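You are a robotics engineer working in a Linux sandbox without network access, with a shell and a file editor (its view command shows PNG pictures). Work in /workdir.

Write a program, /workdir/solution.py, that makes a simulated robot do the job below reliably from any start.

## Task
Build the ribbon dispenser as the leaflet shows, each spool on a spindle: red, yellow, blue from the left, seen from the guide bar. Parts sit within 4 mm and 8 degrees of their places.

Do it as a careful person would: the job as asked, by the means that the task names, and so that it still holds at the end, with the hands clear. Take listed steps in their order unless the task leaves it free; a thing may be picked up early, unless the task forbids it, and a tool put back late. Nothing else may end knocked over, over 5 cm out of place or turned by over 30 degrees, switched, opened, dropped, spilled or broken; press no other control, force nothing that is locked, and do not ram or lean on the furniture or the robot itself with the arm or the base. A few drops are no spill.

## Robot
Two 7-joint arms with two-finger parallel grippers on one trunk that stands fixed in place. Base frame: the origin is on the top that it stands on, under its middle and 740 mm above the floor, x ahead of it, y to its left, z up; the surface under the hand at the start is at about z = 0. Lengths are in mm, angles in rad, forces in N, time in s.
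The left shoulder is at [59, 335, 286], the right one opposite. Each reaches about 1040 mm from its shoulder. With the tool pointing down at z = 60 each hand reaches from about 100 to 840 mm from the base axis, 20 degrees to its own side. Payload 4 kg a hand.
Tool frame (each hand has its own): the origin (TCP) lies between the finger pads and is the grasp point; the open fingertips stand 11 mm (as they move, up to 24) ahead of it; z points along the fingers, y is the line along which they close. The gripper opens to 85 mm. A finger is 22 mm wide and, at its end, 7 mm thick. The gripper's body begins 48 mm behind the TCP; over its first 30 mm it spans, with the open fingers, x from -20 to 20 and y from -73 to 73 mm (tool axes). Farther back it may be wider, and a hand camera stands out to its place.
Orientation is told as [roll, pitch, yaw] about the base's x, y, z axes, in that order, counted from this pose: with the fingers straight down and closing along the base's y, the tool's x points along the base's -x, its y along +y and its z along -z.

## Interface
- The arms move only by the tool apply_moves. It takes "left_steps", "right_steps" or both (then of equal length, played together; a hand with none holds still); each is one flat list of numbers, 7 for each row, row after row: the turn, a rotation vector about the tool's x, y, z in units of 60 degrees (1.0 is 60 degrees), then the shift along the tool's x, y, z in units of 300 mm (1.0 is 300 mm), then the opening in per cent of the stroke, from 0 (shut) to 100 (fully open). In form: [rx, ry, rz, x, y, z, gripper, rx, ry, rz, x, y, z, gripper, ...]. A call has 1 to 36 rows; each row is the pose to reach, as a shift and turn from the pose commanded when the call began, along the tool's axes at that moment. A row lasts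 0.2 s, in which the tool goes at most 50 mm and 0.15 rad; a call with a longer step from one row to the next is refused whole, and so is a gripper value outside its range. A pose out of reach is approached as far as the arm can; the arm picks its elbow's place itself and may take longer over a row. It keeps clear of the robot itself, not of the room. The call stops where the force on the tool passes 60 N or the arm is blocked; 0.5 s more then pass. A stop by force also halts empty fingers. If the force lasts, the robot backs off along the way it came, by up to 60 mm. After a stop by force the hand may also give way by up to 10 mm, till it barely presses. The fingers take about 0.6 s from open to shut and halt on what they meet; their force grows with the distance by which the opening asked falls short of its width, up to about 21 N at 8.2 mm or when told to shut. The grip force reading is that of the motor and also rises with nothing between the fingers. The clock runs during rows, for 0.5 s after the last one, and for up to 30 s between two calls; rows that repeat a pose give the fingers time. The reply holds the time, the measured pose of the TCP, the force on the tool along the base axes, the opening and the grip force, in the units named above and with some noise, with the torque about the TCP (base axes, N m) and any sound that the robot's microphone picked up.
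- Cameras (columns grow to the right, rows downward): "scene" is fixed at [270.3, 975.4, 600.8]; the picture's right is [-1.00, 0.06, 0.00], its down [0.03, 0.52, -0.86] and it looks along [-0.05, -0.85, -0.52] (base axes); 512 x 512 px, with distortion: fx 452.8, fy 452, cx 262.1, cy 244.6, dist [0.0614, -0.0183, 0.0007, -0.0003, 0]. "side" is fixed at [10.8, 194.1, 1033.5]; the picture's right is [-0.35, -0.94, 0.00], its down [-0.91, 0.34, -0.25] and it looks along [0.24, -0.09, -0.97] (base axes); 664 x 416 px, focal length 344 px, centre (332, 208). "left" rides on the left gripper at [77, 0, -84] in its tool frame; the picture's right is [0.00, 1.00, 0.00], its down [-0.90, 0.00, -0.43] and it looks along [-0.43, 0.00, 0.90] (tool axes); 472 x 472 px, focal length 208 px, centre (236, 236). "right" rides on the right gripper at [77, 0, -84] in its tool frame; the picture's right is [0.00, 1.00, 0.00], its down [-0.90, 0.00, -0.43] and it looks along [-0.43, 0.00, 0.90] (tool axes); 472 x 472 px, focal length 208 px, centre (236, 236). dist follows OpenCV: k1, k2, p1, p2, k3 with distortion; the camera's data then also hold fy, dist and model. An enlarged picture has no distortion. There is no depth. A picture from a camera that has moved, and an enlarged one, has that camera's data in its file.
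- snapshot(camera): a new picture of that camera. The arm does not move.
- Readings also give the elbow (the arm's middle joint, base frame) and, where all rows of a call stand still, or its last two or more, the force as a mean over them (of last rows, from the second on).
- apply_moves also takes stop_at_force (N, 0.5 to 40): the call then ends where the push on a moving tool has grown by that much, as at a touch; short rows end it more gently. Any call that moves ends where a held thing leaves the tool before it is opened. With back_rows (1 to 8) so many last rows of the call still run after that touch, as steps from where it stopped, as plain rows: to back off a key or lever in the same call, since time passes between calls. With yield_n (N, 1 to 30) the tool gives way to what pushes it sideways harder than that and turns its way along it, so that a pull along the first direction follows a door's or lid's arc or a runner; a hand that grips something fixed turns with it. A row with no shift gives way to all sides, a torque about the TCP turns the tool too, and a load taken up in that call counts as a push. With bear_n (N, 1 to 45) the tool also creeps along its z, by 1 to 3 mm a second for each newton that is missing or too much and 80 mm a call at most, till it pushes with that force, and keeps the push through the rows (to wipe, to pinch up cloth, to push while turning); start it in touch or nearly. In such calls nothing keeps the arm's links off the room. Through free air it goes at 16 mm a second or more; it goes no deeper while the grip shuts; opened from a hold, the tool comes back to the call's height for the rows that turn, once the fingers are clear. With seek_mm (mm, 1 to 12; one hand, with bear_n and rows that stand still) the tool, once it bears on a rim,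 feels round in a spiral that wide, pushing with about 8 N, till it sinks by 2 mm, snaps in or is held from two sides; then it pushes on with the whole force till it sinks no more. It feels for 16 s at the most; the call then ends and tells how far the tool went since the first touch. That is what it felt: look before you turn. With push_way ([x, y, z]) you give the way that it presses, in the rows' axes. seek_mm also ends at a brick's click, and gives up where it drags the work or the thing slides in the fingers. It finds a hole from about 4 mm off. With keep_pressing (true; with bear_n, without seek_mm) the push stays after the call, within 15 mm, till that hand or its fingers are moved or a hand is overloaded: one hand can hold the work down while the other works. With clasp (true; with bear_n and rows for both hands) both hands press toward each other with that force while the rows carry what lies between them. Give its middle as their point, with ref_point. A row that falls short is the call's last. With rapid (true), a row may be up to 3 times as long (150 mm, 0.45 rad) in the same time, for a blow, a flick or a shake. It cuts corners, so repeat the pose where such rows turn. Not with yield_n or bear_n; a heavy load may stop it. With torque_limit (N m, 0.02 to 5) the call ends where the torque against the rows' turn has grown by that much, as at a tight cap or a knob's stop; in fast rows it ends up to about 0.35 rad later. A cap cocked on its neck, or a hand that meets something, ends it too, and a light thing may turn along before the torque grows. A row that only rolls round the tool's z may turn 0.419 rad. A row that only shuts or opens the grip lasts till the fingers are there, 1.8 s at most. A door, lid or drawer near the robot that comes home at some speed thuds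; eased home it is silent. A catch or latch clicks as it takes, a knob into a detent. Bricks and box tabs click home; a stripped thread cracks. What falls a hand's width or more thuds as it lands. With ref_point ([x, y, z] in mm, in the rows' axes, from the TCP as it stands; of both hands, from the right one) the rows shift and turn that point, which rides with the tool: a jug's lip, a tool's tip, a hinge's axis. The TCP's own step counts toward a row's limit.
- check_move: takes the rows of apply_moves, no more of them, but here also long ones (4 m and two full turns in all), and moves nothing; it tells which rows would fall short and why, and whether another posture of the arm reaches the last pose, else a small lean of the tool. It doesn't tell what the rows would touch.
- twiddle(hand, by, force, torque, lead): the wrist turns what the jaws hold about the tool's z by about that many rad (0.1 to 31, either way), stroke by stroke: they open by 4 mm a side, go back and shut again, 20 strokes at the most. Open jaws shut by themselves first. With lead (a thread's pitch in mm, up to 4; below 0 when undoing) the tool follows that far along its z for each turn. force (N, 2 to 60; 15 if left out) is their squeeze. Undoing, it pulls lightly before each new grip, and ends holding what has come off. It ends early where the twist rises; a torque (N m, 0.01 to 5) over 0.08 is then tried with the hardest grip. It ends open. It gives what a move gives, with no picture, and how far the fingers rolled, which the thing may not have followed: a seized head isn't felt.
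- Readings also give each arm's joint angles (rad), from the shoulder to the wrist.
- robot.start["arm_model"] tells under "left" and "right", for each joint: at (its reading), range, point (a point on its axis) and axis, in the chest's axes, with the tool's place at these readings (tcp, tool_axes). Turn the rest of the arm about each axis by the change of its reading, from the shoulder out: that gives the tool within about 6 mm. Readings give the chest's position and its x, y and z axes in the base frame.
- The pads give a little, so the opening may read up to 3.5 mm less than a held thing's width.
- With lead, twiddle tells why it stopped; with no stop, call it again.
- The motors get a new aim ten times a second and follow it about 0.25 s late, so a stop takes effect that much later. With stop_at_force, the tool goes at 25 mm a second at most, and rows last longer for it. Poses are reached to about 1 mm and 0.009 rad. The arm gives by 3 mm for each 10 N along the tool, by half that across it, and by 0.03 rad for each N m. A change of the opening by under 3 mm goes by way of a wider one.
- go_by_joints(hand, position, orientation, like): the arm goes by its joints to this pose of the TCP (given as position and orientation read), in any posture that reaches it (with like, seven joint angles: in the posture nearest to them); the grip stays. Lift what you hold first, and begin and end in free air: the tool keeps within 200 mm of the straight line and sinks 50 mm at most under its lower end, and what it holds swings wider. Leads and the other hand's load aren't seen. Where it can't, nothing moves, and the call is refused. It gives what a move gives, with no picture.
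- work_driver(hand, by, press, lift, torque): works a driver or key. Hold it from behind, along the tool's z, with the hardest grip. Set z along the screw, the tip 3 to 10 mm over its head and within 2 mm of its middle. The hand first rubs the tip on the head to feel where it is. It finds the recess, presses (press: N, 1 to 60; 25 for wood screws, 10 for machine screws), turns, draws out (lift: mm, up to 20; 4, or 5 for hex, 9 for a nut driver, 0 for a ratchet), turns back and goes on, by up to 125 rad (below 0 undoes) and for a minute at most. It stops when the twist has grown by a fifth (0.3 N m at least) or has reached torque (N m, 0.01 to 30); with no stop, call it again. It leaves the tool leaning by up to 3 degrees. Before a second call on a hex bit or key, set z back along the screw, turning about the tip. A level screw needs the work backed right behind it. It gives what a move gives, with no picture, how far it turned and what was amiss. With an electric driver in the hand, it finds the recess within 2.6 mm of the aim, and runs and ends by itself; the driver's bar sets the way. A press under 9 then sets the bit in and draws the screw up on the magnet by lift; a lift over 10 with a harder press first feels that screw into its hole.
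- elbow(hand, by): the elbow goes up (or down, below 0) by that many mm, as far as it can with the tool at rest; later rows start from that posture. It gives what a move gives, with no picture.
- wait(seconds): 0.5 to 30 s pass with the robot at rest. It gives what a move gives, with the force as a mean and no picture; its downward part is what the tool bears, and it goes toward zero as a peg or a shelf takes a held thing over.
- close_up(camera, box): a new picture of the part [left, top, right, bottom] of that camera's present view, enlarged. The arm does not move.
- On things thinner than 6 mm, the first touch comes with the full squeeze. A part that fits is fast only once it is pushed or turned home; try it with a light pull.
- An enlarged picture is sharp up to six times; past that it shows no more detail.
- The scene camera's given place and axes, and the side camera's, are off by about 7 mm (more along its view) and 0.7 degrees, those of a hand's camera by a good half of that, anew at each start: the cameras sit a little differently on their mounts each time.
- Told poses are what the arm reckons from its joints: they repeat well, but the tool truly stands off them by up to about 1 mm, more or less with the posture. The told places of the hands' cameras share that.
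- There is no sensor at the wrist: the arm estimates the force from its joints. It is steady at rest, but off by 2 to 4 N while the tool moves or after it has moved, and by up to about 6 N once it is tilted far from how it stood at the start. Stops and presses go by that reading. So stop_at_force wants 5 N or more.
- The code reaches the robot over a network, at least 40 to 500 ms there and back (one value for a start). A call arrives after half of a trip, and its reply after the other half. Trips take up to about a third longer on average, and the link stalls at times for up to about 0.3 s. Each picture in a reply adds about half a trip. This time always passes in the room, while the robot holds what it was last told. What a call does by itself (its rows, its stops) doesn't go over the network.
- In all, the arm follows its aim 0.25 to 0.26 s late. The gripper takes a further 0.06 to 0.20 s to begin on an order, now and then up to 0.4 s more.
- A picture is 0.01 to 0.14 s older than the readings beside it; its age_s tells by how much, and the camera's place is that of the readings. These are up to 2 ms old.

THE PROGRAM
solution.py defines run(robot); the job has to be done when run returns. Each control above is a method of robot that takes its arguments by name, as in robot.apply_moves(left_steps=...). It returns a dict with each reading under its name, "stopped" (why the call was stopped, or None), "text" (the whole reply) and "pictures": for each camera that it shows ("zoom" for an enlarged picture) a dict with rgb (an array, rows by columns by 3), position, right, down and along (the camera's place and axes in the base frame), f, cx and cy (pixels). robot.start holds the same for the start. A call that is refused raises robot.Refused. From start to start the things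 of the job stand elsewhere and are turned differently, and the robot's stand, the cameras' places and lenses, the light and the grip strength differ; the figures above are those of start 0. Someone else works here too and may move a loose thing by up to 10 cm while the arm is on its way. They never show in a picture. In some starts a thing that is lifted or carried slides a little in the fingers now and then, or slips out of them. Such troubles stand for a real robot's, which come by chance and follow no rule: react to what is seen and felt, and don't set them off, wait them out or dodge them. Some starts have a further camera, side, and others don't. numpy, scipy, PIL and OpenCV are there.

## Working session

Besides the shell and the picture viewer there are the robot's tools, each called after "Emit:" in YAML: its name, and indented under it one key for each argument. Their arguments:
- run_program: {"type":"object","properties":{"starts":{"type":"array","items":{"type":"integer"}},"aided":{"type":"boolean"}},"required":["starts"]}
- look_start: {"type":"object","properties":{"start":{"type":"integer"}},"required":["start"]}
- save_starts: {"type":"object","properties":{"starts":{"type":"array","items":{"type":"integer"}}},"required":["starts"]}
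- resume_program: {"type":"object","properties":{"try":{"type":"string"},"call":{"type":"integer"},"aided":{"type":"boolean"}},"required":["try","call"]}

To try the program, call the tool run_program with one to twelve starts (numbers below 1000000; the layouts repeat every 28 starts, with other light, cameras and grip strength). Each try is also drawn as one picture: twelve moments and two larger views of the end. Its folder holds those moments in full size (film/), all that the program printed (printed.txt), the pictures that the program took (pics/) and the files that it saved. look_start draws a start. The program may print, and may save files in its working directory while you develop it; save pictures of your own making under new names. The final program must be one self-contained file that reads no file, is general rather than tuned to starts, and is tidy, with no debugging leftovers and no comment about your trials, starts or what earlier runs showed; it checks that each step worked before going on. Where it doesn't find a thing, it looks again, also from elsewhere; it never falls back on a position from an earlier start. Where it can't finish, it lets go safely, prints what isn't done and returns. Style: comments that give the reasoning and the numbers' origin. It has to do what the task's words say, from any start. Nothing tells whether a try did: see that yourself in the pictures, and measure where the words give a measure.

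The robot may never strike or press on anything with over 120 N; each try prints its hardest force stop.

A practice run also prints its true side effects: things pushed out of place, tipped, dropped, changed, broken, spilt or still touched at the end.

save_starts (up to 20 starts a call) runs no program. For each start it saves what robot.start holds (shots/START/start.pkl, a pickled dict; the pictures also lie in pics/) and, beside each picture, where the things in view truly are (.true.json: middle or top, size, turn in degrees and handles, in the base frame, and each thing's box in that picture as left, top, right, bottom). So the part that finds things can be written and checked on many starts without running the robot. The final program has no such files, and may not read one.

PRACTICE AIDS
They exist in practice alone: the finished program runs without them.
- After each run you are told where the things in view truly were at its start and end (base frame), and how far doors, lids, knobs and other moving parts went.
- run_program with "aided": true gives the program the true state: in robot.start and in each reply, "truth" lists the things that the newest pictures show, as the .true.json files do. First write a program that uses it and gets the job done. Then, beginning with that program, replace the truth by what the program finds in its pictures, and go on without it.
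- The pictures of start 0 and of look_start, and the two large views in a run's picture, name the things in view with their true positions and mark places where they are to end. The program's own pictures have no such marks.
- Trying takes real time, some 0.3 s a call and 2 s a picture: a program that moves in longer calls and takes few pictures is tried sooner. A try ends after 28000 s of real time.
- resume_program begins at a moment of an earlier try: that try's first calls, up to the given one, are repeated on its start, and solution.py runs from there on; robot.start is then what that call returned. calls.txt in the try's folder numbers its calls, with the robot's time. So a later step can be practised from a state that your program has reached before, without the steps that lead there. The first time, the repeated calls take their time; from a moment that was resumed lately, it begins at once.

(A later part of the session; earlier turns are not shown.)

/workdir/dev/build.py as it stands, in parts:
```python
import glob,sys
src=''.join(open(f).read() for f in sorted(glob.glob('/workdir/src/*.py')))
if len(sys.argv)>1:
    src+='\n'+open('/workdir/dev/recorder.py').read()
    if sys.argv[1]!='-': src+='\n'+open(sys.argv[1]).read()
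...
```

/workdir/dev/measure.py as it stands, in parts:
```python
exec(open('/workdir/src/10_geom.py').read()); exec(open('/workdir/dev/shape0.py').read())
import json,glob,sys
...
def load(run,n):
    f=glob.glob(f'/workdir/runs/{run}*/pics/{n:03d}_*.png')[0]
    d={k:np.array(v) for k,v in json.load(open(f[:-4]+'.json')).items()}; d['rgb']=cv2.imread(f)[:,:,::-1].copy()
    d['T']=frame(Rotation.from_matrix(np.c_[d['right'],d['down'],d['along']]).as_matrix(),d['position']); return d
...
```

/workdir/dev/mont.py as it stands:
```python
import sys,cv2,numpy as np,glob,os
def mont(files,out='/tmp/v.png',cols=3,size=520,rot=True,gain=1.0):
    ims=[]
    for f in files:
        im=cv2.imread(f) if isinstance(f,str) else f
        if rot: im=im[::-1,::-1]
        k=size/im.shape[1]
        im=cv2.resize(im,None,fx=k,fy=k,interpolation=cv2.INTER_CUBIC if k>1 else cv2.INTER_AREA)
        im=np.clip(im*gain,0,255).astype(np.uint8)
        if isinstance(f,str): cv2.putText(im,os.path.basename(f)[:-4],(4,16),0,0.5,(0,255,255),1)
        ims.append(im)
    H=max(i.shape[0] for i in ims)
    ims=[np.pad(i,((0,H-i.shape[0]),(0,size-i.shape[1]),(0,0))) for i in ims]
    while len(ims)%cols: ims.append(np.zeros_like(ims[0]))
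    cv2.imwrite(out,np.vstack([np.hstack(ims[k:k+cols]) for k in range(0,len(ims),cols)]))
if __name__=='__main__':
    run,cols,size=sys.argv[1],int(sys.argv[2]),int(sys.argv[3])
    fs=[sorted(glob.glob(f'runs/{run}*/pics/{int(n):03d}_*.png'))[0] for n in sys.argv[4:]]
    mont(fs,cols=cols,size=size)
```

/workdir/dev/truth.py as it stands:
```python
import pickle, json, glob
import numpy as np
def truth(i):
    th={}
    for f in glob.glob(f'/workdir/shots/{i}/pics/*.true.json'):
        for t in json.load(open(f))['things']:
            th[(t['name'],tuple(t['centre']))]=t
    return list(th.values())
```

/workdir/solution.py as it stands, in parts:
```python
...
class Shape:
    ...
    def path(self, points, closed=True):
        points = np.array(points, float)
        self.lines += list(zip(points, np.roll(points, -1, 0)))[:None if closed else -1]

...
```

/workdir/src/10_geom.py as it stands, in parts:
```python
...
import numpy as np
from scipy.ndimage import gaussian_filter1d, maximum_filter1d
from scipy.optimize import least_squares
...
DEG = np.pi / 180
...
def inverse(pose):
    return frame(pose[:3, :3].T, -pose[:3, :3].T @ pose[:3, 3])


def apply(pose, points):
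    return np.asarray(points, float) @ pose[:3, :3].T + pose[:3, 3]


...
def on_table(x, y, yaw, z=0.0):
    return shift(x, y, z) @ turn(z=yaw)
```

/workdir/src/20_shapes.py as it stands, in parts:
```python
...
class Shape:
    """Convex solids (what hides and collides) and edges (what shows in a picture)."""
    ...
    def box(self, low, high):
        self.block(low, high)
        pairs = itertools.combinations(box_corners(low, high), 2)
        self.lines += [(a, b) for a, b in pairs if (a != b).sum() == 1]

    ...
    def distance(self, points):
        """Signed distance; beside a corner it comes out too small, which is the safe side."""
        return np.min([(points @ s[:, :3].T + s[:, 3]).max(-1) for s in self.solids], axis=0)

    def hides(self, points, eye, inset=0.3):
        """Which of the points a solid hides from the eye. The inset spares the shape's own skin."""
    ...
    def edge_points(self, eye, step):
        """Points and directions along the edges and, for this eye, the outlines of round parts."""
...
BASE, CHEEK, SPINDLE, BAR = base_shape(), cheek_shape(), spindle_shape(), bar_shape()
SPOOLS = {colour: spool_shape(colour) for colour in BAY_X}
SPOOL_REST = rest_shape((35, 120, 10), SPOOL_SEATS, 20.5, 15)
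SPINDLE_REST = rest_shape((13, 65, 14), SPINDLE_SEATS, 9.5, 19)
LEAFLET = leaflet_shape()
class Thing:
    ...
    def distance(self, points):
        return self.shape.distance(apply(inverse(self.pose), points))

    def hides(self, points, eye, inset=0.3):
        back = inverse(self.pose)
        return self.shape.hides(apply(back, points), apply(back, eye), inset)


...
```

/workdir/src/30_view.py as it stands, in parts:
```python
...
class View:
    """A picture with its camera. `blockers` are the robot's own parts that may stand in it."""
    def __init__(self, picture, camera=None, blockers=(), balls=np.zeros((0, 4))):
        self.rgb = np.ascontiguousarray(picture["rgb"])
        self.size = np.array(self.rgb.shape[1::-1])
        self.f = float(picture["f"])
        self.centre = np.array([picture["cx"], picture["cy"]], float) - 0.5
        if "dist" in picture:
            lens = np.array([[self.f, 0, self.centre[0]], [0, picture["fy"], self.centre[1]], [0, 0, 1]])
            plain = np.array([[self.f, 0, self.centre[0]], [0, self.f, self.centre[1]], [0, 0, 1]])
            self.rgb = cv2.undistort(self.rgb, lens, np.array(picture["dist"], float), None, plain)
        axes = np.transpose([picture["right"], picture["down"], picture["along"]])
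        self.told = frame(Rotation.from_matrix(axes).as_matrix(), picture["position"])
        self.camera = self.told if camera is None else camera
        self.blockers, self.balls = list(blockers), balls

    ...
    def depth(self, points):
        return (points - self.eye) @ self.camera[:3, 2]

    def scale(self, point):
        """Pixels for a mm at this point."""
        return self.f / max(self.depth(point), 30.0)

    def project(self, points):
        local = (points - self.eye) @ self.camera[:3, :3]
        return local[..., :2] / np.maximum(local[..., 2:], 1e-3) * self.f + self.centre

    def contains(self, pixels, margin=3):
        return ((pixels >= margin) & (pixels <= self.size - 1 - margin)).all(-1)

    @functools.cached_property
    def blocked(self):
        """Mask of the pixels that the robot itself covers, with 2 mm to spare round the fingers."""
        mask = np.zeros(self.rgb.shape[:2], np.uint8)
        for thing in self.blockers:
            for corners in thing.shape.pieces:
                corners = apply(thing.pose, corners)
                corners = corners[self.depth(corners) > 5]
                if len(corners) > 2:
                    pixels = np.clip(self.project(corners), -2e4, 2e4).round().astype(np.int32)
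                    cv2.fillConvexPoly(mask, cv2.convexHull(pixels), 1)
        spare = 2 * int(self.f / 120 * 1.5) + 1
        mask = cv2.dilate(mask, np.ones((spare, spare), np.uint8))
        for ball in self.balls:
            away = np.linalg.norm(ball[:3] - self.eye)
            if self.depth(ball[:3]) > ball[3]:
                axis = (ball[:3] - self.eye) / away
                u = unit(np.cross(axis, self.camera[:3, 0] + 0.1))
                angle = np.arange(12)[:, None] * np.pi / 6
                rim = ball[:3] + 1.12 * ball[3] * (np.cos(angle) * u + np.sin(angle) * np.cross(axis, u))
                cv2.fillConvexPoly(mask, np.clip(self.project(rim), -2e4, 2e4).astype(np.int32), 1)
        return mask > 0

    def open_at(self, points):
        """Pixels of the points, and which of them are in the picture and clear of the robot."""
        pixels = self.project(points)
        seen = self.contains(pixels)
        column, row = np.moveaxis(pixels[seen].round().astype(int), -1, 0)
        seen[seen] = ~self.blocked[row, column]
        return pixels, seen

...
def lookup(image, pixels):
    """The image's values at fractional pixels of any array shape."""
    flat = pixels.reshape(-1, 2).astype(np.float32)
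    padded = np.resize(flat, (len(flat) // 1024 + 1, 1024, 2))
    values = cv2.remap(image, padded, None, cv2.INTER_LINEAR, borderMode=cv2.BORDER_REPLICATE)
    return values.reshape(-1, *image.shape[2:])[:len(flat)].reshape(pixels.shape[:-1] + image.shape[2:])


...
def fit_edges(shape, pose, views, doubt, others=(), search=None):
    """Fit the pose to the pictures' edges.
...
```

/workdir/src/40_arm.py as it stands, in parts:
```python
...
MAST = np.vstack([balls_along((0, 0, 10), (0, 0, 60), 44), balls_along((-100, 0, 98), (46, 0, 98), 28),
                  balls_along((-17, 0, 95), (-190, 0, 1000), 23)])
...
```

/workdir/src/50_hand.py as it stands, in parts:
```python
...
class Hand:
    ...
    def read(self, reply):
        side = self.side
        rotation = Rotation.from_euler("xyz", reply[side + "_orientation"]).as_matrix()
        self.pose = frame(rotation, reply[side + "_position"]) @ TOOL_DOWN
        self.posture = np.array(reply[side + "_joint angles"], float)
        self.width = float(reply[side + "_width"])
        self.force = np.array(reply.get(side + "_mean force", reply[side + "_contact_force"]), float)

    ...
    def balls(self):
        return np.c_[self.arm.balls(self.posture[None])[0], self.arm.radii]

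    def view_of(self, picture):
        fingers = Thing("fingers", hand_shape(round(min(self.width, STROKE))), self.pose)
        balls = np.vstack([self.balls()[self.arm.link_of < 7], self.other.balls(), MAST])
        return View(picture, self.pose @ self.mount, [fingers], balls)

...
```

```bash
cd /workdir && cat dev/recorder.py && tail -40 solution.py && python3 -c "
import sys; sys.path.insert(0,'dev')
from truth import truth
for t in truth(4): print(t)
"; ls runs/009_start200 runs/009_start200/pics
```

```text
import pickle as _pickle, time as _time, traceback as _tb
class _Rec:
    def __init__(s,robot): s._r=robot; s.start=robot.start; s.Refused=robot.Refused; s.log=[('start',{},robot.start)]
    def __getattr__(s,name):
        def call(**kw):
            try: rep=getattr(s._r,name)(**kw)
            except s._r.Refused as e:
                s.log.append((name,kw,{'refused':str(e)})); raise
            s.log.append((name,kw,rep)); return rep
        return call
_REC=[None]
def _recorded(f,robot):
    r=_Rec(robot); _REC[0]=r; t=_time.time()
    try: f(r)
    finally:
        _pickle.dump(r.log,open('log.pkl','wb')); print('real s',round(_time.time()-t),'cpu',round(_time.process_time()))
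        pixels = np.clip(whole.project(np.array(points)), 0, whole.size)
        low, high = pixels.min(0), pixels.max(0)
        half = np.clip((high - low).max() + 12, SHARPEST_BOX, whole.size.min()) / 2
        middle = np.clip((low + high) / 2, half, whole.size - half)
        box = [round(float(value)) for value in (*(middle - half), *(middle + half))]
        return self.view_of(self.robot.close_up(camera=self.side, box=box)["pictures"]["zoom"])


import pickle as _pickle, time as _time, traceback as _tb
class _Rec:
    def __init__(s,robot): s._r=robot; s.start=robot.start; s.Refused=robot.Refused; s.log=[('start',{},robot.start)]
    def __getattr__(s,name):
        def call(**kw):
            try: rep=getattr(s._r,name)(**kw)
            except s._r.Refused as e:
                s.log.append((name,kw,{'refused':str(e)})); raise
            s.log.append((name,kw,rep)); return rep
        return call
_REC=[None]
def _recorded(f,robot):
    r=_Rec(robot); _REC[0]=r; t=_time.time()
    try: f(r)
    finally:
        _pickle.dump(r.log,open('log.pkl','wb')); print('real s',round(_time.time()-t),'cpu',round(_time.process_time()))

def run(robot):
    hands=[Hand(robot,s) for s in('left','right')]
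    hands[0].other,hands[1].other=hands[1],hands[0]
    for h in hands:
        goal=h.aim.copy(); goal[2,3]=max(goal[2,3],330)
        h.move(goal); h.look()
        way=np.sign(-h.posture[6])
        for k in range(2):
            q=h.posture.copy(); q[6]+=way*2.1
            T=h.aim@turn(z=way*2.1*h.arm.signs[6])
            print(h.swing(T,q),h.posture-q); h.look()

_run=run
def run(robot):
    _recorded(_run,robot)
{'name': 'dispenser base', 'centre': [237.0, 245.0, 11.0], 'size': [192.0, 112.0, 22.0], 'yaw': -173.0, 'tilt': 0, 'foot_top_z': [0.0, 22.0], 'box': [0, 0, 103, 155]}
{'name': 'dispenser cheek', 'centre': [214.0, -36.0, 37.0], 'size': [14.0, 84.0, 74.0], 'yaw': -101.0, 'tilt': 0, 'foot_top_z': [0.0, 74.0]}
{'name': 'dispenser cheek', 'centre': [146.0, -92.0, 37.0], 'size': [14.0, 84.0, 74.0], 'yaw': 114.0, 'tilt': 0, 'foot_top_z': [0.0, 74.0]}
{'name': 'dispenser cheek', 'centre': [281.0, -133.0, 37.0], 'size': [14.0, 84.0, 74.0], 'yaw': -75.0, 'tilt': 0, 'foot_top_z': [0.0, 74.0]}
{'name': 'dispenser cheek', 'centre': [122.0, -217.0, 37.0], 'size': [14.0, 84.0, 74.0], 'yaw': -83.0, 'tilt': 0, 'foot_top_z': [0.0, 74.0]}
{'name': 'spool spindle', 'centre': [238.0, 17.0, 20.0], 'size': [12.0, 12.0, 43.0], 'yaw': -169.0, 'tilt': 90, 'foot_top_z': [13.0, 26.0]}
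{'name': 'red ribbon spool', 'centre': [250.0, 395.0, 38.0], 'size': [56.0, 56.0, 30.0], 'yaw': 167.0, 'tilt': 90, 'foot_top_z': [8.0, 68.0], 'box': [111, 63, 150, 115]}
{'name': 'spool spindle', 'centre': [281.0, 26.0, 20.0], 'size': [12.0, 12.0, 43.0], 'yaw': 12.0, 'tilt': 90, 'foot_top_z': [13.0, 26.0]}
{'name': 'yellow ribbon spool', 'centre': [335.0, 376.0, 38.0], 'size': [56.0, 56.0, 30.0], 'yaw': 167.0, 'tilt': 90, 'foot_top_z': [8.0, 68.0], 'box': [113, 133, 148, 173]}
{'name': 'spool spindle', 'centre': [326.0, 35.0, 20.0], 'size': [12.0, 12.0, 43.0], 'yaw': -168.0, 'tilt': 90, 'foot_top_z': [13.0, 26.0]}
{'name': 'blue ribbon spool', 'centre': [164.0, 415.0, 38.0], 'size': [56.0, 56.0, 30.0], 'yaw': 167.0, 'tilt': 90, 'foot_top_z': [8.0, 68.0], 'box': [109, 0, 153, 42]}
{'name': 'guide bar', 'centre': [392.0, 97.0, 10.0], 'size': [174.0, 18.0, 20.0], 'yaw': -101.0, 'tilt': 0, 'foot_top_z': [0.0, 20.0], 'box': [0, 182, 50, 199]}
{'name': 'spindle rest', 'centre': [281.0, 26.0, 10.0], 'size': [26.0, 130.0, 19.0], 'yaw': -79.0, 'tilt': 0, 'foot_top_z': [0.0, 19.0]}
{'name': 'leaflet', 'centre': [557.0, 234.0, 133.0], 'size': [420.0, 193.0, 265.0], 'yaw': -91.0, 'tilt': 0, 'foot_top_z': [0.0, 265.0], 'box': [0, 218, 194, 412]}
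{'name': 'spool rest', 'centre': [247.0, 396.0, 8.0], 'size': [70.0, 240.0, 15.0], 'yaw': -103.0, 'tilt': 0, 'foot_top_z': [0.0, 15.0], 'box': [115, 0, 171, 174]}
{'name': 'ribbon carton', 'centre': [660.0, 600.0, 40.0], 'size': [200.0, 110.0, 80.0], 'yaw': -87.0, 'tilt': 0, 'foot_top_z': [0.0, 80.0], 'box': [212, 274, 312, 339]}
runs/009_start200:
calls.txt
film
film.png
log.pkl
pics
printed.txt
solution.py

runs/009_start200/pics:
000_left.json
000_left.png
000_right.json
000_right.png
000_scene.json
000_scene.png
000_side.json
000_side.png
002_left.json
002_left.png
005_left.json
005_left.png
008_left.json
008_left.png
010_right.json
010_right.png
013_right.json
013_right.png
016_right.json
016_right.png
```

```bash
cd /workdir && python3 - <<'E'
import sys,pickle,cv2,numpy as np
sys.path.insert(0,'dev')
from mont import mont
log=pickle.load(open('runs/009_start200/log.pkl','rb'))
ims=[]
for m,k,r in log:
    print(m,{a:(b if not isinstance(b,list) else len(b)) for a,b in k.items()},list(r.get('pictures',{}).keys()),r.get('time_s'))
    for n,p in r.get('pictures',{}).items(): ims.append(np.ascontiguousarray(p['rgb'][:,:,::-1]))
mont(ims,cols=4,size=420,rot=False)
E
```

```text
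start {} ['scene', 'right', 'left', 'side'] 0.0
apply_moves {'left_steps': 7} [] 0.8
snapshot {'camera': 'left'} ['left'] None
go_by_joints {'hand': 'left', 'position': 3, 'orientation': 3, 'like': 7} [] 8.1
snapshot {'camera': 'left'} ['left'] None
go_by_joints {'hand': 'left', 'position': 3, 'orientation': 3, 'like': 7} [] 15.3
snapshot {'camera': 'left'} ['left'] None
apply_moves {'right_steps': 7} [] 16.5
snapshot {'camera': 'right'} ['right'] None
go_by_joints {'hand': 'right', 'position': 3, 'orientation': 3, 'like': 7} [] 23.7
snapshot {'camera': 'right'} ['right'] None
go_by_joints {'hand': 'right', 'position': 3, 'orientation': 3, 'like': 7} [] 30.9
snapshot {'camera': 'right'} ['right'] None
```

View /tmp/v.png

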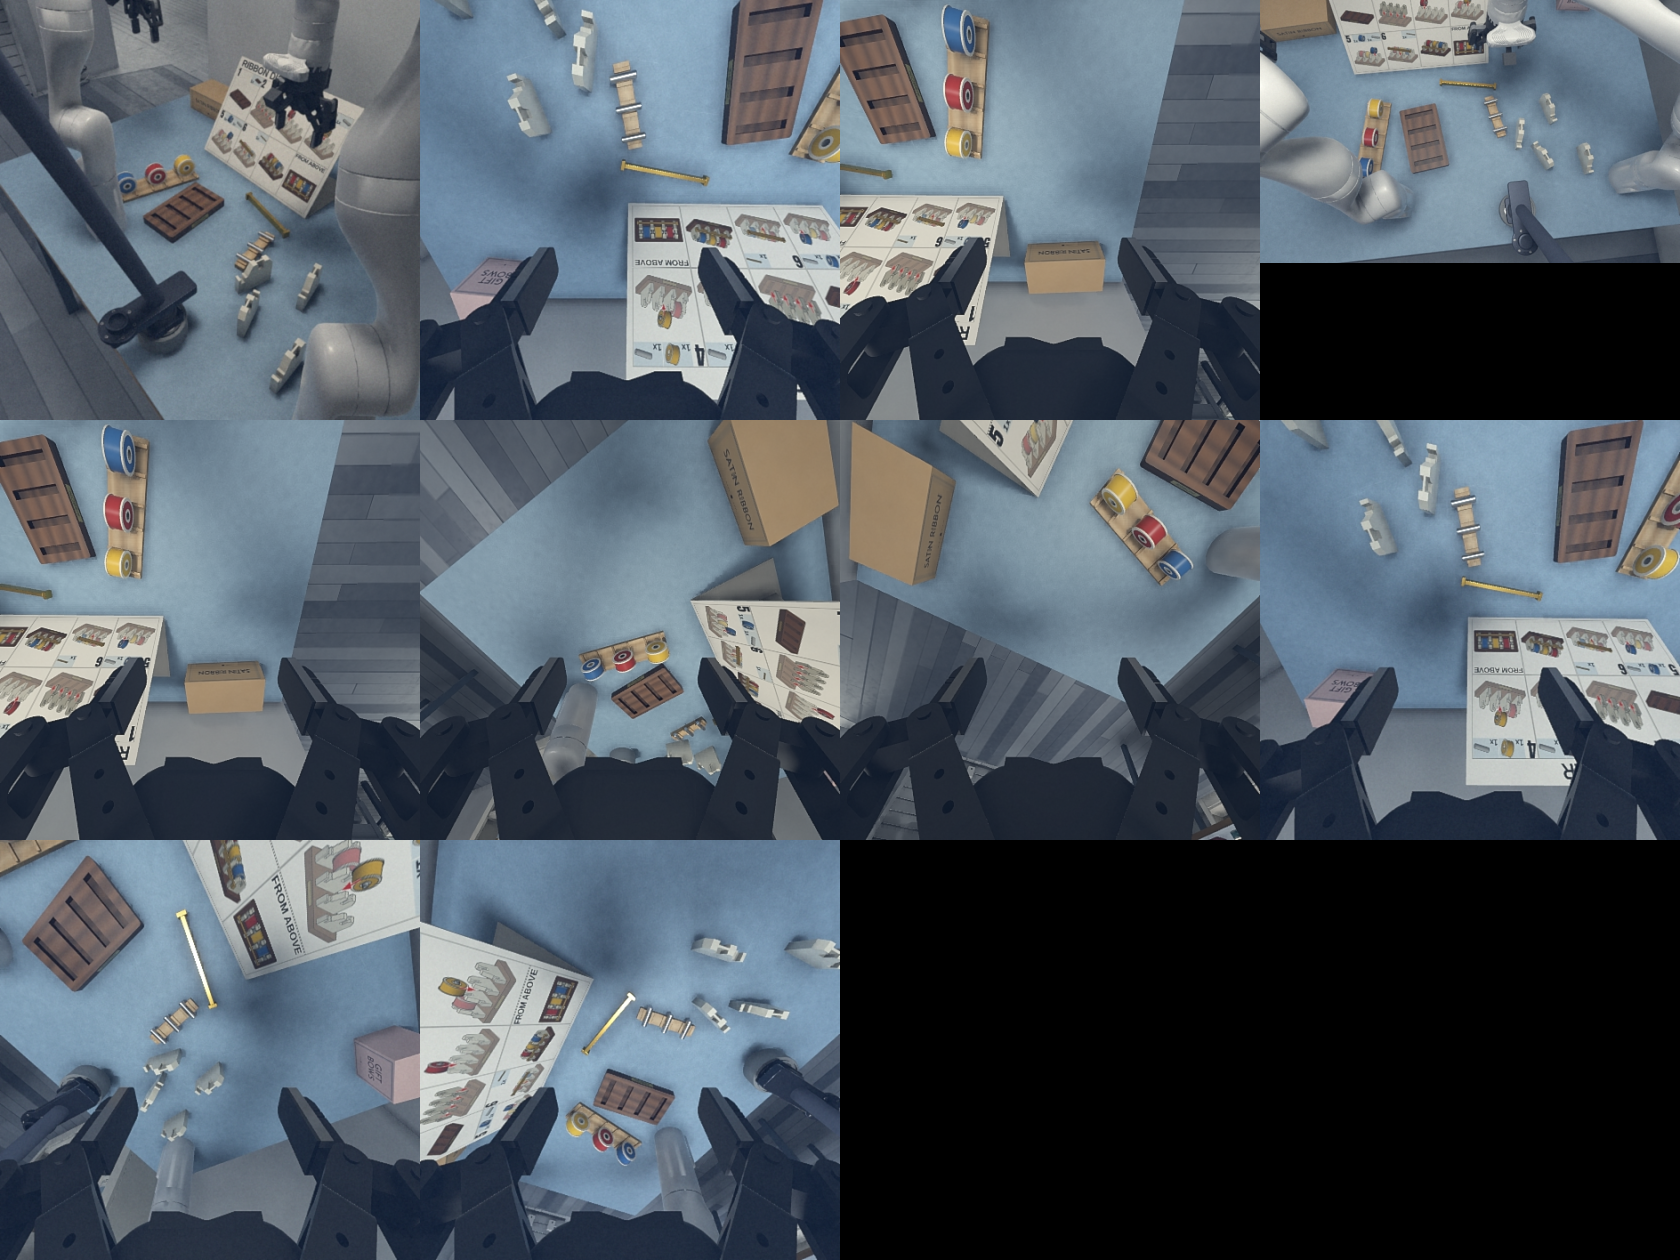

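```bash
cd /workdir && cat > dev/env.py <<'E'
import sys,glob,pickle,time
sys.path.insert(0,'/workdir/dev')
for _f in sorted(glob.glob('/workdir/src/*.py')): exec(compile(open(_f).read(),_f,'exec'))
from truth import truth
from mont import mont
np.set_printoptions(precision=2,suppress=True,linewidth=170)
def true_things(layout):
    out=[]
    for t in truth(layout%28):
        n=t['name']; x,y,z=t['centre']; a=t['yaw']*DEG
        if n=='dispenser base': out.append(Thing('base',BASE,on_table(x,y,a)))
        elif n=='dispenser cheek': out.append(Thing('cheek',CHEEK,on_table(x,y,a)))
        elif n=='spool spindle': out.append(Thing('spindle',SPINDLE,on_table(x,y,a+np.pi/2,z)))
        elif n.endswith('ribbon spool'): c=n.split()[0]; out.append(Thing(c+' spool',SPOOLS[c],on_table(x,y,a+np.pi/2,z)))
        elif n=='guide bar': out.append(Thing('bar',BAR,on_table(x,y,a,z)))
        elif n=='spindle rest': out.append(Thing(n,SPINDLE_REST,on_table(x,y,a)))
        elif n=='spool rest': out.append(Thing(n,SPOOL_REST,on_table(x,y,a)))
        elif n=='leaflet': out.append(Thing(n,LEAFLET,on_table(x,y,a)))
        else:
            s=Shape('other'); a_,b_,c_=t['size']; s.box((-a_/2,-b_/2,0),(a_/2,b_/2,c_)); out.append(Thing(n,s,on_table(x,y,a)))
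    return out
class FakeRobot:
    class Refused(Exception): pass
    def __init__(s,start): s.start=start
def load_log(run): return pickle.load(open(glob.glob(f'/workdir/runs/{run}*/log.pkl')[0],'rb'))
def replay(log):
    """yields (index, hand or None, view)"""
    r=FakeRobot(log[0][2]); H={s:Hand(r,s) for s in('left','right')}
    H['left'].other,H['right'].other=H['right'],H['left']
    out=[]
    for i,(m,k,rep) in enumerate(log):
        if 'left_position' in rep:
            for h in H.values(): h.read(rep)
        for n,p in rep.get('pictures',{}).items():
            cam=k.get('camera',n)
            if cam in H: v=H[cam].view_of(p); v.side=cam; v.tool=H[cam].pose; v.posture=H[cam].posture; v.width=H[cam].width
            else: v=View(p,balls=np.vstack([H['left'].balls(),H['right'].balls(),MAST])); v.side=cam
            v.index=i; out.append(v)
    return H,out
def draw(view,things,scale=2,colour=(0,255,0),crop=None):
    im=cv2.resize(np.ascontiguousarray(view.rgb[:,:,::-1]),None,fx=scale,fy=scale,interpolation=cv2.INTER_CUBIC)
    for t in things:
        if view.depth(t.middle)<20: continue
        eye=apply(inverse(t.pose),view.eye)
        loc,_=t.shape.edge_points(eye,max(0.5,2.5/view.scale(t.middle)))
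        k=~t.shape.hides(loc,eye); P=apply(t.pose,loc[k])
        for o in things:
            if o is not t and len(P): P=P[~o.hides(P,view.eye)]
        px,s=view.open_at(P)
        for u,v in (px[s]+0.5)*scale-0.5: im[int(round(v)),int(round(u))]=colour
    if crop is not None:
        px=(view.project(crop)+.5)*scale; lo=np.clip(px.min(0)-10,0,None).astype(int); hi=(px.max(0)+10).astype(int); im=im[lo[1]:hi[1],lo[0]:hi[0]]
    return im
E
cat > /tmp/col.py <<'E'
exec(open('/workdir/dev/env.py').read())
data=collections.defaultdict(list)
rng=np.random.default_rng(0)
def sample(views,things):
    for v in views:
        L=np.log(cv2.GaussianBlur(v.rgb.astype(np.float32),(0,0),0.8)+4)
        P=np.c_[rng.uniform(50,450,3000),rng.uniform(-450,450,3000),np.zeros(3000)]
        px,s=v.open_at(P)
        for t in things: s&=~t.hides(P,v.eye,-8)
        if s.sum()<50: continue
        c=lookup(L,px[s]); ch=c[:,2]-c[:,0]
        c=c[ch>np.median(ch)-0.15]
        ref=np.median(c,0)
        data['ref'+('h' if v.side in('left','right') else 'f')].append(ref[None])
        data['table'].append(c[:200]-ref)
        for t in things:
            P=t.shape.filling; P=P[t.shape.distance(P)<-1.5]
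            if not len(P): continue
            P=apply(t.pose,P[rng.integers(len(P),size=150)])
            px,s=v.open_at(P)
            for o in things:
                if o is not t: s&=~o.hides(P,v.eye,-2)
            if s.sum() and v.side in('left','right'): data[t.name].append(lookup(L,px[s])-ref)
for k in range(200,212):
    H,views=replay(load_log(f'009_start{k}')); sample(views,true_things(k))
for k in list(range(28))+list(range(128,140)):
    H,views=replay([('start',{},pickle.load(open(f'shots/{k}/start.pkl','rb')))]); sample(views,true_things(k))
data={k:np.vstack(v) for k,v in data.items()}
pickle.dump(data,open('/tmp/col.pkl','wb'))
ims=[]
for k,c in data.items():
    a=c[:,0]-c[:,2]; b=c[:,1]-(c[:,0]+c[:,2])/2; l=c[:,1]
    print(k,len(c),'r-b',np.percentile(a,[2,16,50,84,98]),'g',np.percentile(b,[2,16,50,84,98]),'l',np.percentile(l,[2,16,50,84,98]))
    if k.startswith('ref'): continue
    h=np.histogram2d(-b,a,bins=100,range=[[-0.8,1.0],[-1,2.6]])[0]; h2=np.histogram2d(-l,a,bins=100,range=[[-1.2,1.8],[-1,2.6]])[0]
    im=np.vstack([h,h2]); im=cv2.applyColorMap((np.sqrt(im/im.max())*255).astype(np.uint8),cv2.COLORMAP_INFERNO); im=cv2.resize(im,None,fx=2,fy=2,interpolation=0)
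    for x in(0,1,2): im[:,int((x+1)/3.6*200)]=(90,90,90)
    im[int(0.8/1.8*200)]=90; im[200+int(1.2/3*200)]=90; im[200]=255
    cv2.putText(im,k,(2,12),0,0.45,(255,255,255),1); ims.append(im)
mont(ims,cols=7,size=200,rot=False)
E
python3 /tmp/col.py
```

```text
reff 104 r-b [-0.38 -0.32 -0.28 -0.22 -0.17] g [0.   0.01 0.02 0.03 0.05] l [4.76 4.84 4.94 5.05 5.17]
table 55754 r-b [-0.09 -0.03  0.    0.02  0.05] g [-0.03 -0.01 -0.    0.    0.01] l [-0.55 -0.17  0.    0.08  0.15]
refh 176 r-b [-0.36 -0.33 -0.28 -0.22 -0.17] g [-0.    0.01  0.02  0.04  0.05] l [4.84 4.9  5.01 5.13 5.19]
base 19007 r-b [0.09 0.38 0.49 0.55 0.61] g [-0.16 -0.1  -0.09 -0.08 -0.06] l [-1.28 -0.65 -0.45 -0.32 -0.18]
cheek 37223 r-b [0.06 0.18 0.28 0.34 0.38] g [-0.02 -0.01 -0.01 -0.    0.  ] l [-0.42 -0.2   0.02  0.21  0.39]
spindle 42947 r-b [-0.02  0.13  0.24  0.37  0.55] g [-0.05 -0.04 -0.03 -0.02 -0.  ] l [-0.62 -0.42 -0.21  0.07  0.29]
yellow spool 19051 r-b [0.23 0.46 0.82 1.15 1.23] g [-0.02  0.01  0.11  0.23  0.28] l [-0.56 -0.29  0.01  0.17  0.28]
spindle rest 8849 r-b [0.13 0.44 0.56 0.6  0.64] g [-0.05 -0.02 -0.    0.01  0.01] l [-0.72 -0.36 -0.05  0.08  0.2 ]
leaflet 13436 r-b [0.06 0.25 0.32 0.36 0.54] g [-0.14 -0.04 -0.01 -0.01  0.01] l [-0.93 -0.35  0.06  0.25  0.37]
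spool rest 7569 r-b [0.31 0.49 0.56 0.62 0.66] g [-0.07 -0.03 -0.01  0.    0.01] l [-0.79 -0.4  -0.15 -0.01  0.09]
red spool 15352 r-b [0.22 0.39 0.68 0.97 1.07] g [-0.54 -0.49 -0.31 -0.08 -0.03] l [-1.1  -0.94 -0.65 -0.15  0.15]
blue spool 12430 r-b [-0.63 -0.55 -0.24  0.14  0.26] g [-0.06 -0.04 -0.03  0.01  0.04] l [-0.85 -0.62 -0.35 -0.06  0.18]
ribbon carton 5351 r-b [0.32 0.46 0.57 0.62 0.65] g [-0.05 -0.03 -0.01  0.    0.01] l [-0.79 -0.54 -0.31 -0.15 -0.09]
bow carton 1116 r-b [0.08 0.22 0.32 0.39 0.43] g [-0.11 -0.1  -0.1  -0.09 -0.07] l [-0.82 -0.54 -0.35 -0.12  0.01]
```

View /tmp/v.png

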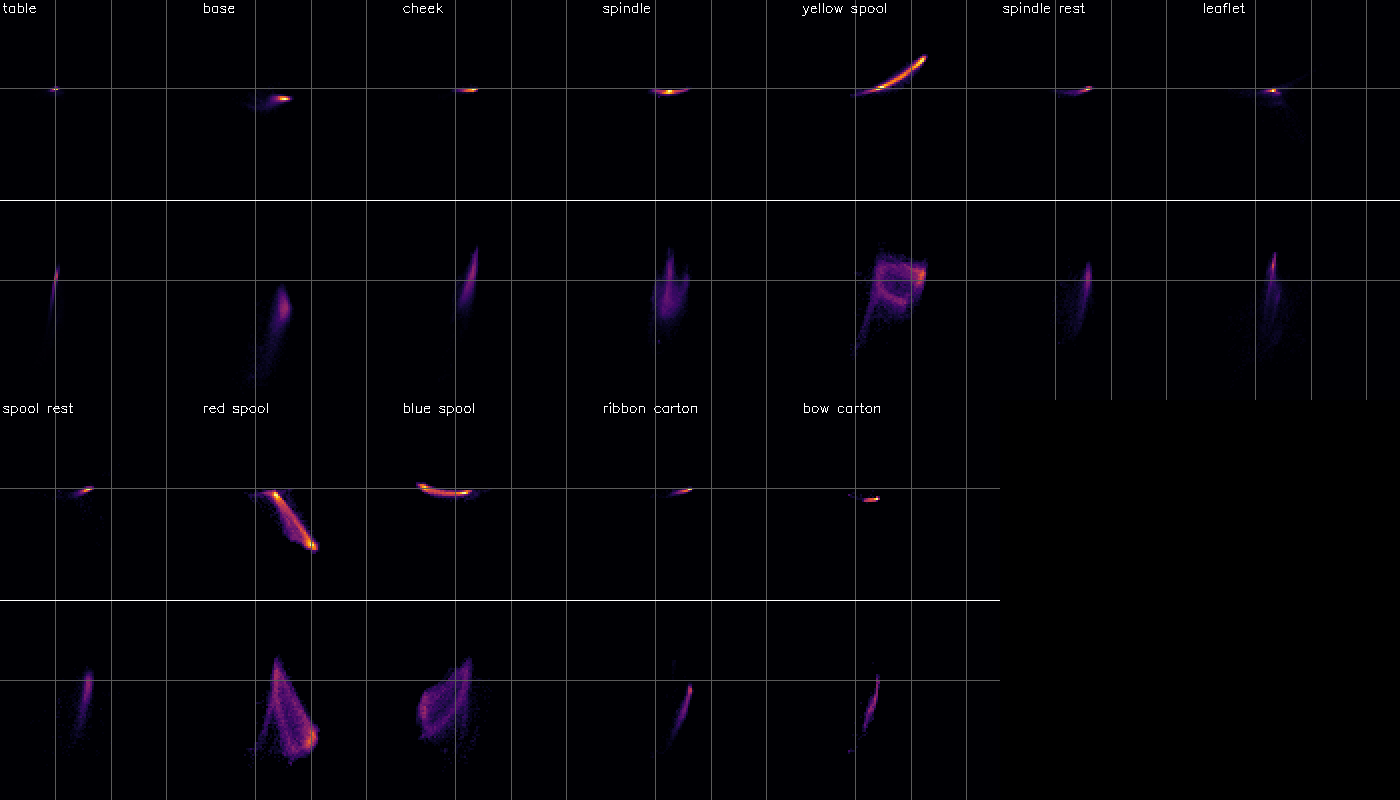

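```bash
cd /workdir && cat > src/35_find.py <<'E'

# ----------------------------------------------------------------------------------------------
# Finding things: sort the pixels by colour, let all pictures vote on which places in space hold
# that colour, slide the shape over the votes, and let its edges confirm the best places.
# ----------------------------------------------------------------------------------------------

# Warmth (log red over blue) and greenness, counted from the table's colour in the same picture,
# which takes the camera's colour cast out. Paler tones are what blur makes of a narrow ribbon.
HUES = [("table", 0.0, 0.0), ("white", 0.27, -0.01), ("walnut", 0.57, -0.09), ("beech", 0.58, 0.0),
        ("brass", 0.85, 0.11), ("yellow", 1.1, 0.22), ("red", 1.1, -0.47), ("red", 0.8, -0.3),
        ("blue", -0.4, -0.01)]
ALIKE = {"brass": ("brass", "yellow", "beech"), "yellow": ("yellow", "brass"), "steel": ("white",)}
CELL = 4.0


@functools.lru_cache(maxsize=32)
def hue_names(view):
    """For each pixel of a whole view, the name of the nearest of the HUES."""
    red, green, blue = np.log(cv2.GaussianBlur(view.rgb.astype(np.float32), (0, 0), 0.7) + 4).transpose(2, 0, 1)
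    warmth, greenness = red - blue - 0.2 * green, green - (red + blue) / 2      # shade is bluer
    # The table is the coldest of the large surfaces.
    table = ~view.blocked & (warmth < np.percentile(warmth[~view.blocked], 12) + 0.06)
    warmth, greenness = warmth - np.median(warmth[table]), greenness - np.median(greenness[table])
    nearest = np.argmin([(warmth - w) ** 2 + (3 * (greenness - g)) ** 2 for _, w, g in HUES], axis=0)
    return np.array([name for name, _, _ in HUES])[nearest]


def votes(view, colour, known):
    """Two pictures: each pixel's vote for or against this colour, and whether it may vote."""
    names = hue_names(view)
    vote = np.isin(names, ALIKE.get(colour, colour)) - 1.0 * (names == "table")
    valid = ~view.blocked & ~(view.cover(known, 1) & (names != "table"))
    valid[[0, -1]] = valid[:, [0, -1]] = False
    return np.dstack([vote * valid, valid]).astype(np.float32)


def layers(shape, stance):
    """Heights at which a shape that rests in this stance is compared with the votes."""
    heights = apply(stance, shape.corners)[:, 2]
    low, high = heights.min(), min(heights.max(), 130.0)
    count = 2 if high - low < 25 else 4
    return low + (high - low) * (np.arange(count) + 0.5) / count


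def stencil(shape, stance, height, cell):
    """The shape's cut at this height counts for, a halo round the cut counts against."""
    steps = np.arange(-int(shape.radius * 1.1 / cell) - 5, int(shape.radius * 1.1 / cell) + 6) * cell
    points = np.stack(np.meshgrid(steps, steps, [height]), -1)[:, :, 0]
    distance = shape.distance(apply(inverse(stance), points))
    inside, halo = distance < 0.5, (distance > 1.5 * cell) & (distance < 3.6 * cell)
    return (inside / max(inside.sum(), 1) - 0.5 * halo / halo.sum()).astype(np.float32)


def likely_poses(shape, stance, views, known, area):
    """(score, pose) for the best places and headings of the shape in this stance; 1.5 is perfect."""
    cell = CELL * (2.5 if shape is LEAFLET else 1)
    xs, ys = (np.arange(low, high, cell) for low, high in zip(*area))
    ballots = [votes(view, shape.colour, known) for view in views]
    headings = np.arange(0, 360, 360 / np.clip(round(shape.radius / cell / 2) * 8, 24, 72))
    scores = np.zeros((len(headings), len(ys), len(xs)), np.float32)
    heights = layers(shape, stance)
    for height in heights:
        points = np.stack(np.meshgrid(xs, ys, [height]), -1)[:, :, 0]
        # A near view, which shows more detail, has the louder voice.
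        tally = sum(lookup(ballot, view.project(points)) * np.minimum(
            view.f / np.linalg.norm(points - view.eye, axis=2, keepdims=True), 1.0) ** 2
            for view, ballot in zip(views, ballots))
        opinion = (tally[..., 0] / (tally[..., 1] + 0.05)).astype(np.float32)
        pattern = stencil(shape, stance, height, cell)
        middle = (len(pattern) // 2,) * 2
        for score, degrees in zip(scores, headings):
            turned = cv2.warpAffine(pattern, cv2.getRotationMatrix2D(middle, -degrees, 1), pattern.shape)
            score += cv2.filter2D(opinion, -1, turned, borderType=cv2.BORDER_CONSTANT) / len(heights)
    peaks = np.argwhere((scores == maximum_filter(scores, (5, 7, 7), mode="wrap")) & (scores > 0.3))
    found = [(scores[k, j, i], on_table(xs[i], ys[j], headings[k] * DEG) @ stance) for k, j, i in peaks]
    return sorted(found, key=lambda entry: -entry[0])[:6]


def slide_twists(reach, angle):
    """Twists along the table and about the vertical, for the grid search of fit_edges."""
    return [(reach, 0, 0, 0, 0, 0), (0, reach, 0, 0, 0, 0), (0, 0, 0, 0, 0, angle)]


def find(shape, stances, views, known, area):
    """The best pose of the shape in the area (two corners), or None if nothing there is like it."""
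    best, best_merit = None, 1.0
    for stance in stances:
        for score, pose in likely_poses(shape, stance, views, known, area):
            reach = 7.0 + shape.radius / 20
            fit = fit_edges(shape, pose, views, (reach, reach, 0.5, 0.005, 0.005, 0.15), known,
                            slide_twists(reach, min(0.25, 1.3 * reach / shape.radius)))
            merit = min(score, 1.0) + fit.support
            find.log.append((round(float(score), 2), round(fit.support, 2), fit.count, fit.pose))
            if merit > best_merit and fit.count > 12:
                best, best_merit = fit.pose, merit
    return best
E
python3 - <<'E'
import re
s=open('/workdir/src/30_view.py').read()
old=s[s.index('        if "dist" in picture:'):s.index('        axes = np.transpose([picture["right"]')]
s=s.replace(old,'')
old=s[s.index('    @functools.cached_property\n    def blocked'):s.index('        for ball in self.balls:')]
new='''    def cover(self, things, spare):
        """Mask of the pixels that the things cover, grown by `spare` pixels."""
        mask = np.zeros(self.rgb.shape[:2], np.uint8)
        for thing in things:
            for corners in thing.shape.pieces:
                corners = apply(thing.pose, corners)
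                corners = corners[self.depth(corners) > 5]
                if len(corners) > 2:
                    pixels = np.clip(self.project(corners), -2e4, 2e4).round().astype(np.int32)
                    cv2.fillConvexPoly(mask, cv2.convexHull(pixels), 1)
        return cv2.dilate(mask, np.ones((2 * spare + 1,) * 2, np.uint8)) > 0

    @functools.cached_property
    def blocked(self):
        """Mask of the pixels that the robot covers, with 1.5 mm to spare round the fingers."""
        mask = self.cover(self.blockers, int(self.f / 120 * 1.5)).astype(np.uint8)
'''
s=s.replace(old,new)
open('/workdir/src/30_view.py','w').write(s)
s=open('/workdir/src/10_geom.py').read()
s=s.replace('gaussian_filter1d, maximum_filter1d','gaussian_filter1d, maximum_filter, maximum_filter1d')
open('/workdir/src/10_geom.py','w').write(s)
E
cat > /tmp/hu.py <<'E'
exec(open('/workdir/dev/env.py').read())
pal={'table':(120,60,0),'white':(255,255,255),'walnut':(20,50,110),'beech':(120,190,230),'brass':(0,160,160),'yellow':(0,255,255),'red':(0,0,255),'blue':(255,120,0)}
ims=[]
for k,i in ((200,4),(203,3),(206,6),(209,7)):
    H,views=replay(load_log(f'009_start{k}')); views=[v for v in views if v.side in H]
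    v=views[i]; n=hue_names(v); im=np.zeros(n.shape+(3,),np.uint8)
    for a,c in pal.items(): im[n==a]=c
    im[v.blocked]//=4
    ims+=[draw(v,true_things(k),1),im]
mont(ims,cols=4,size=420,rot=False)
E
python3 /tmp/hu.py
```

```text
(no output)
```

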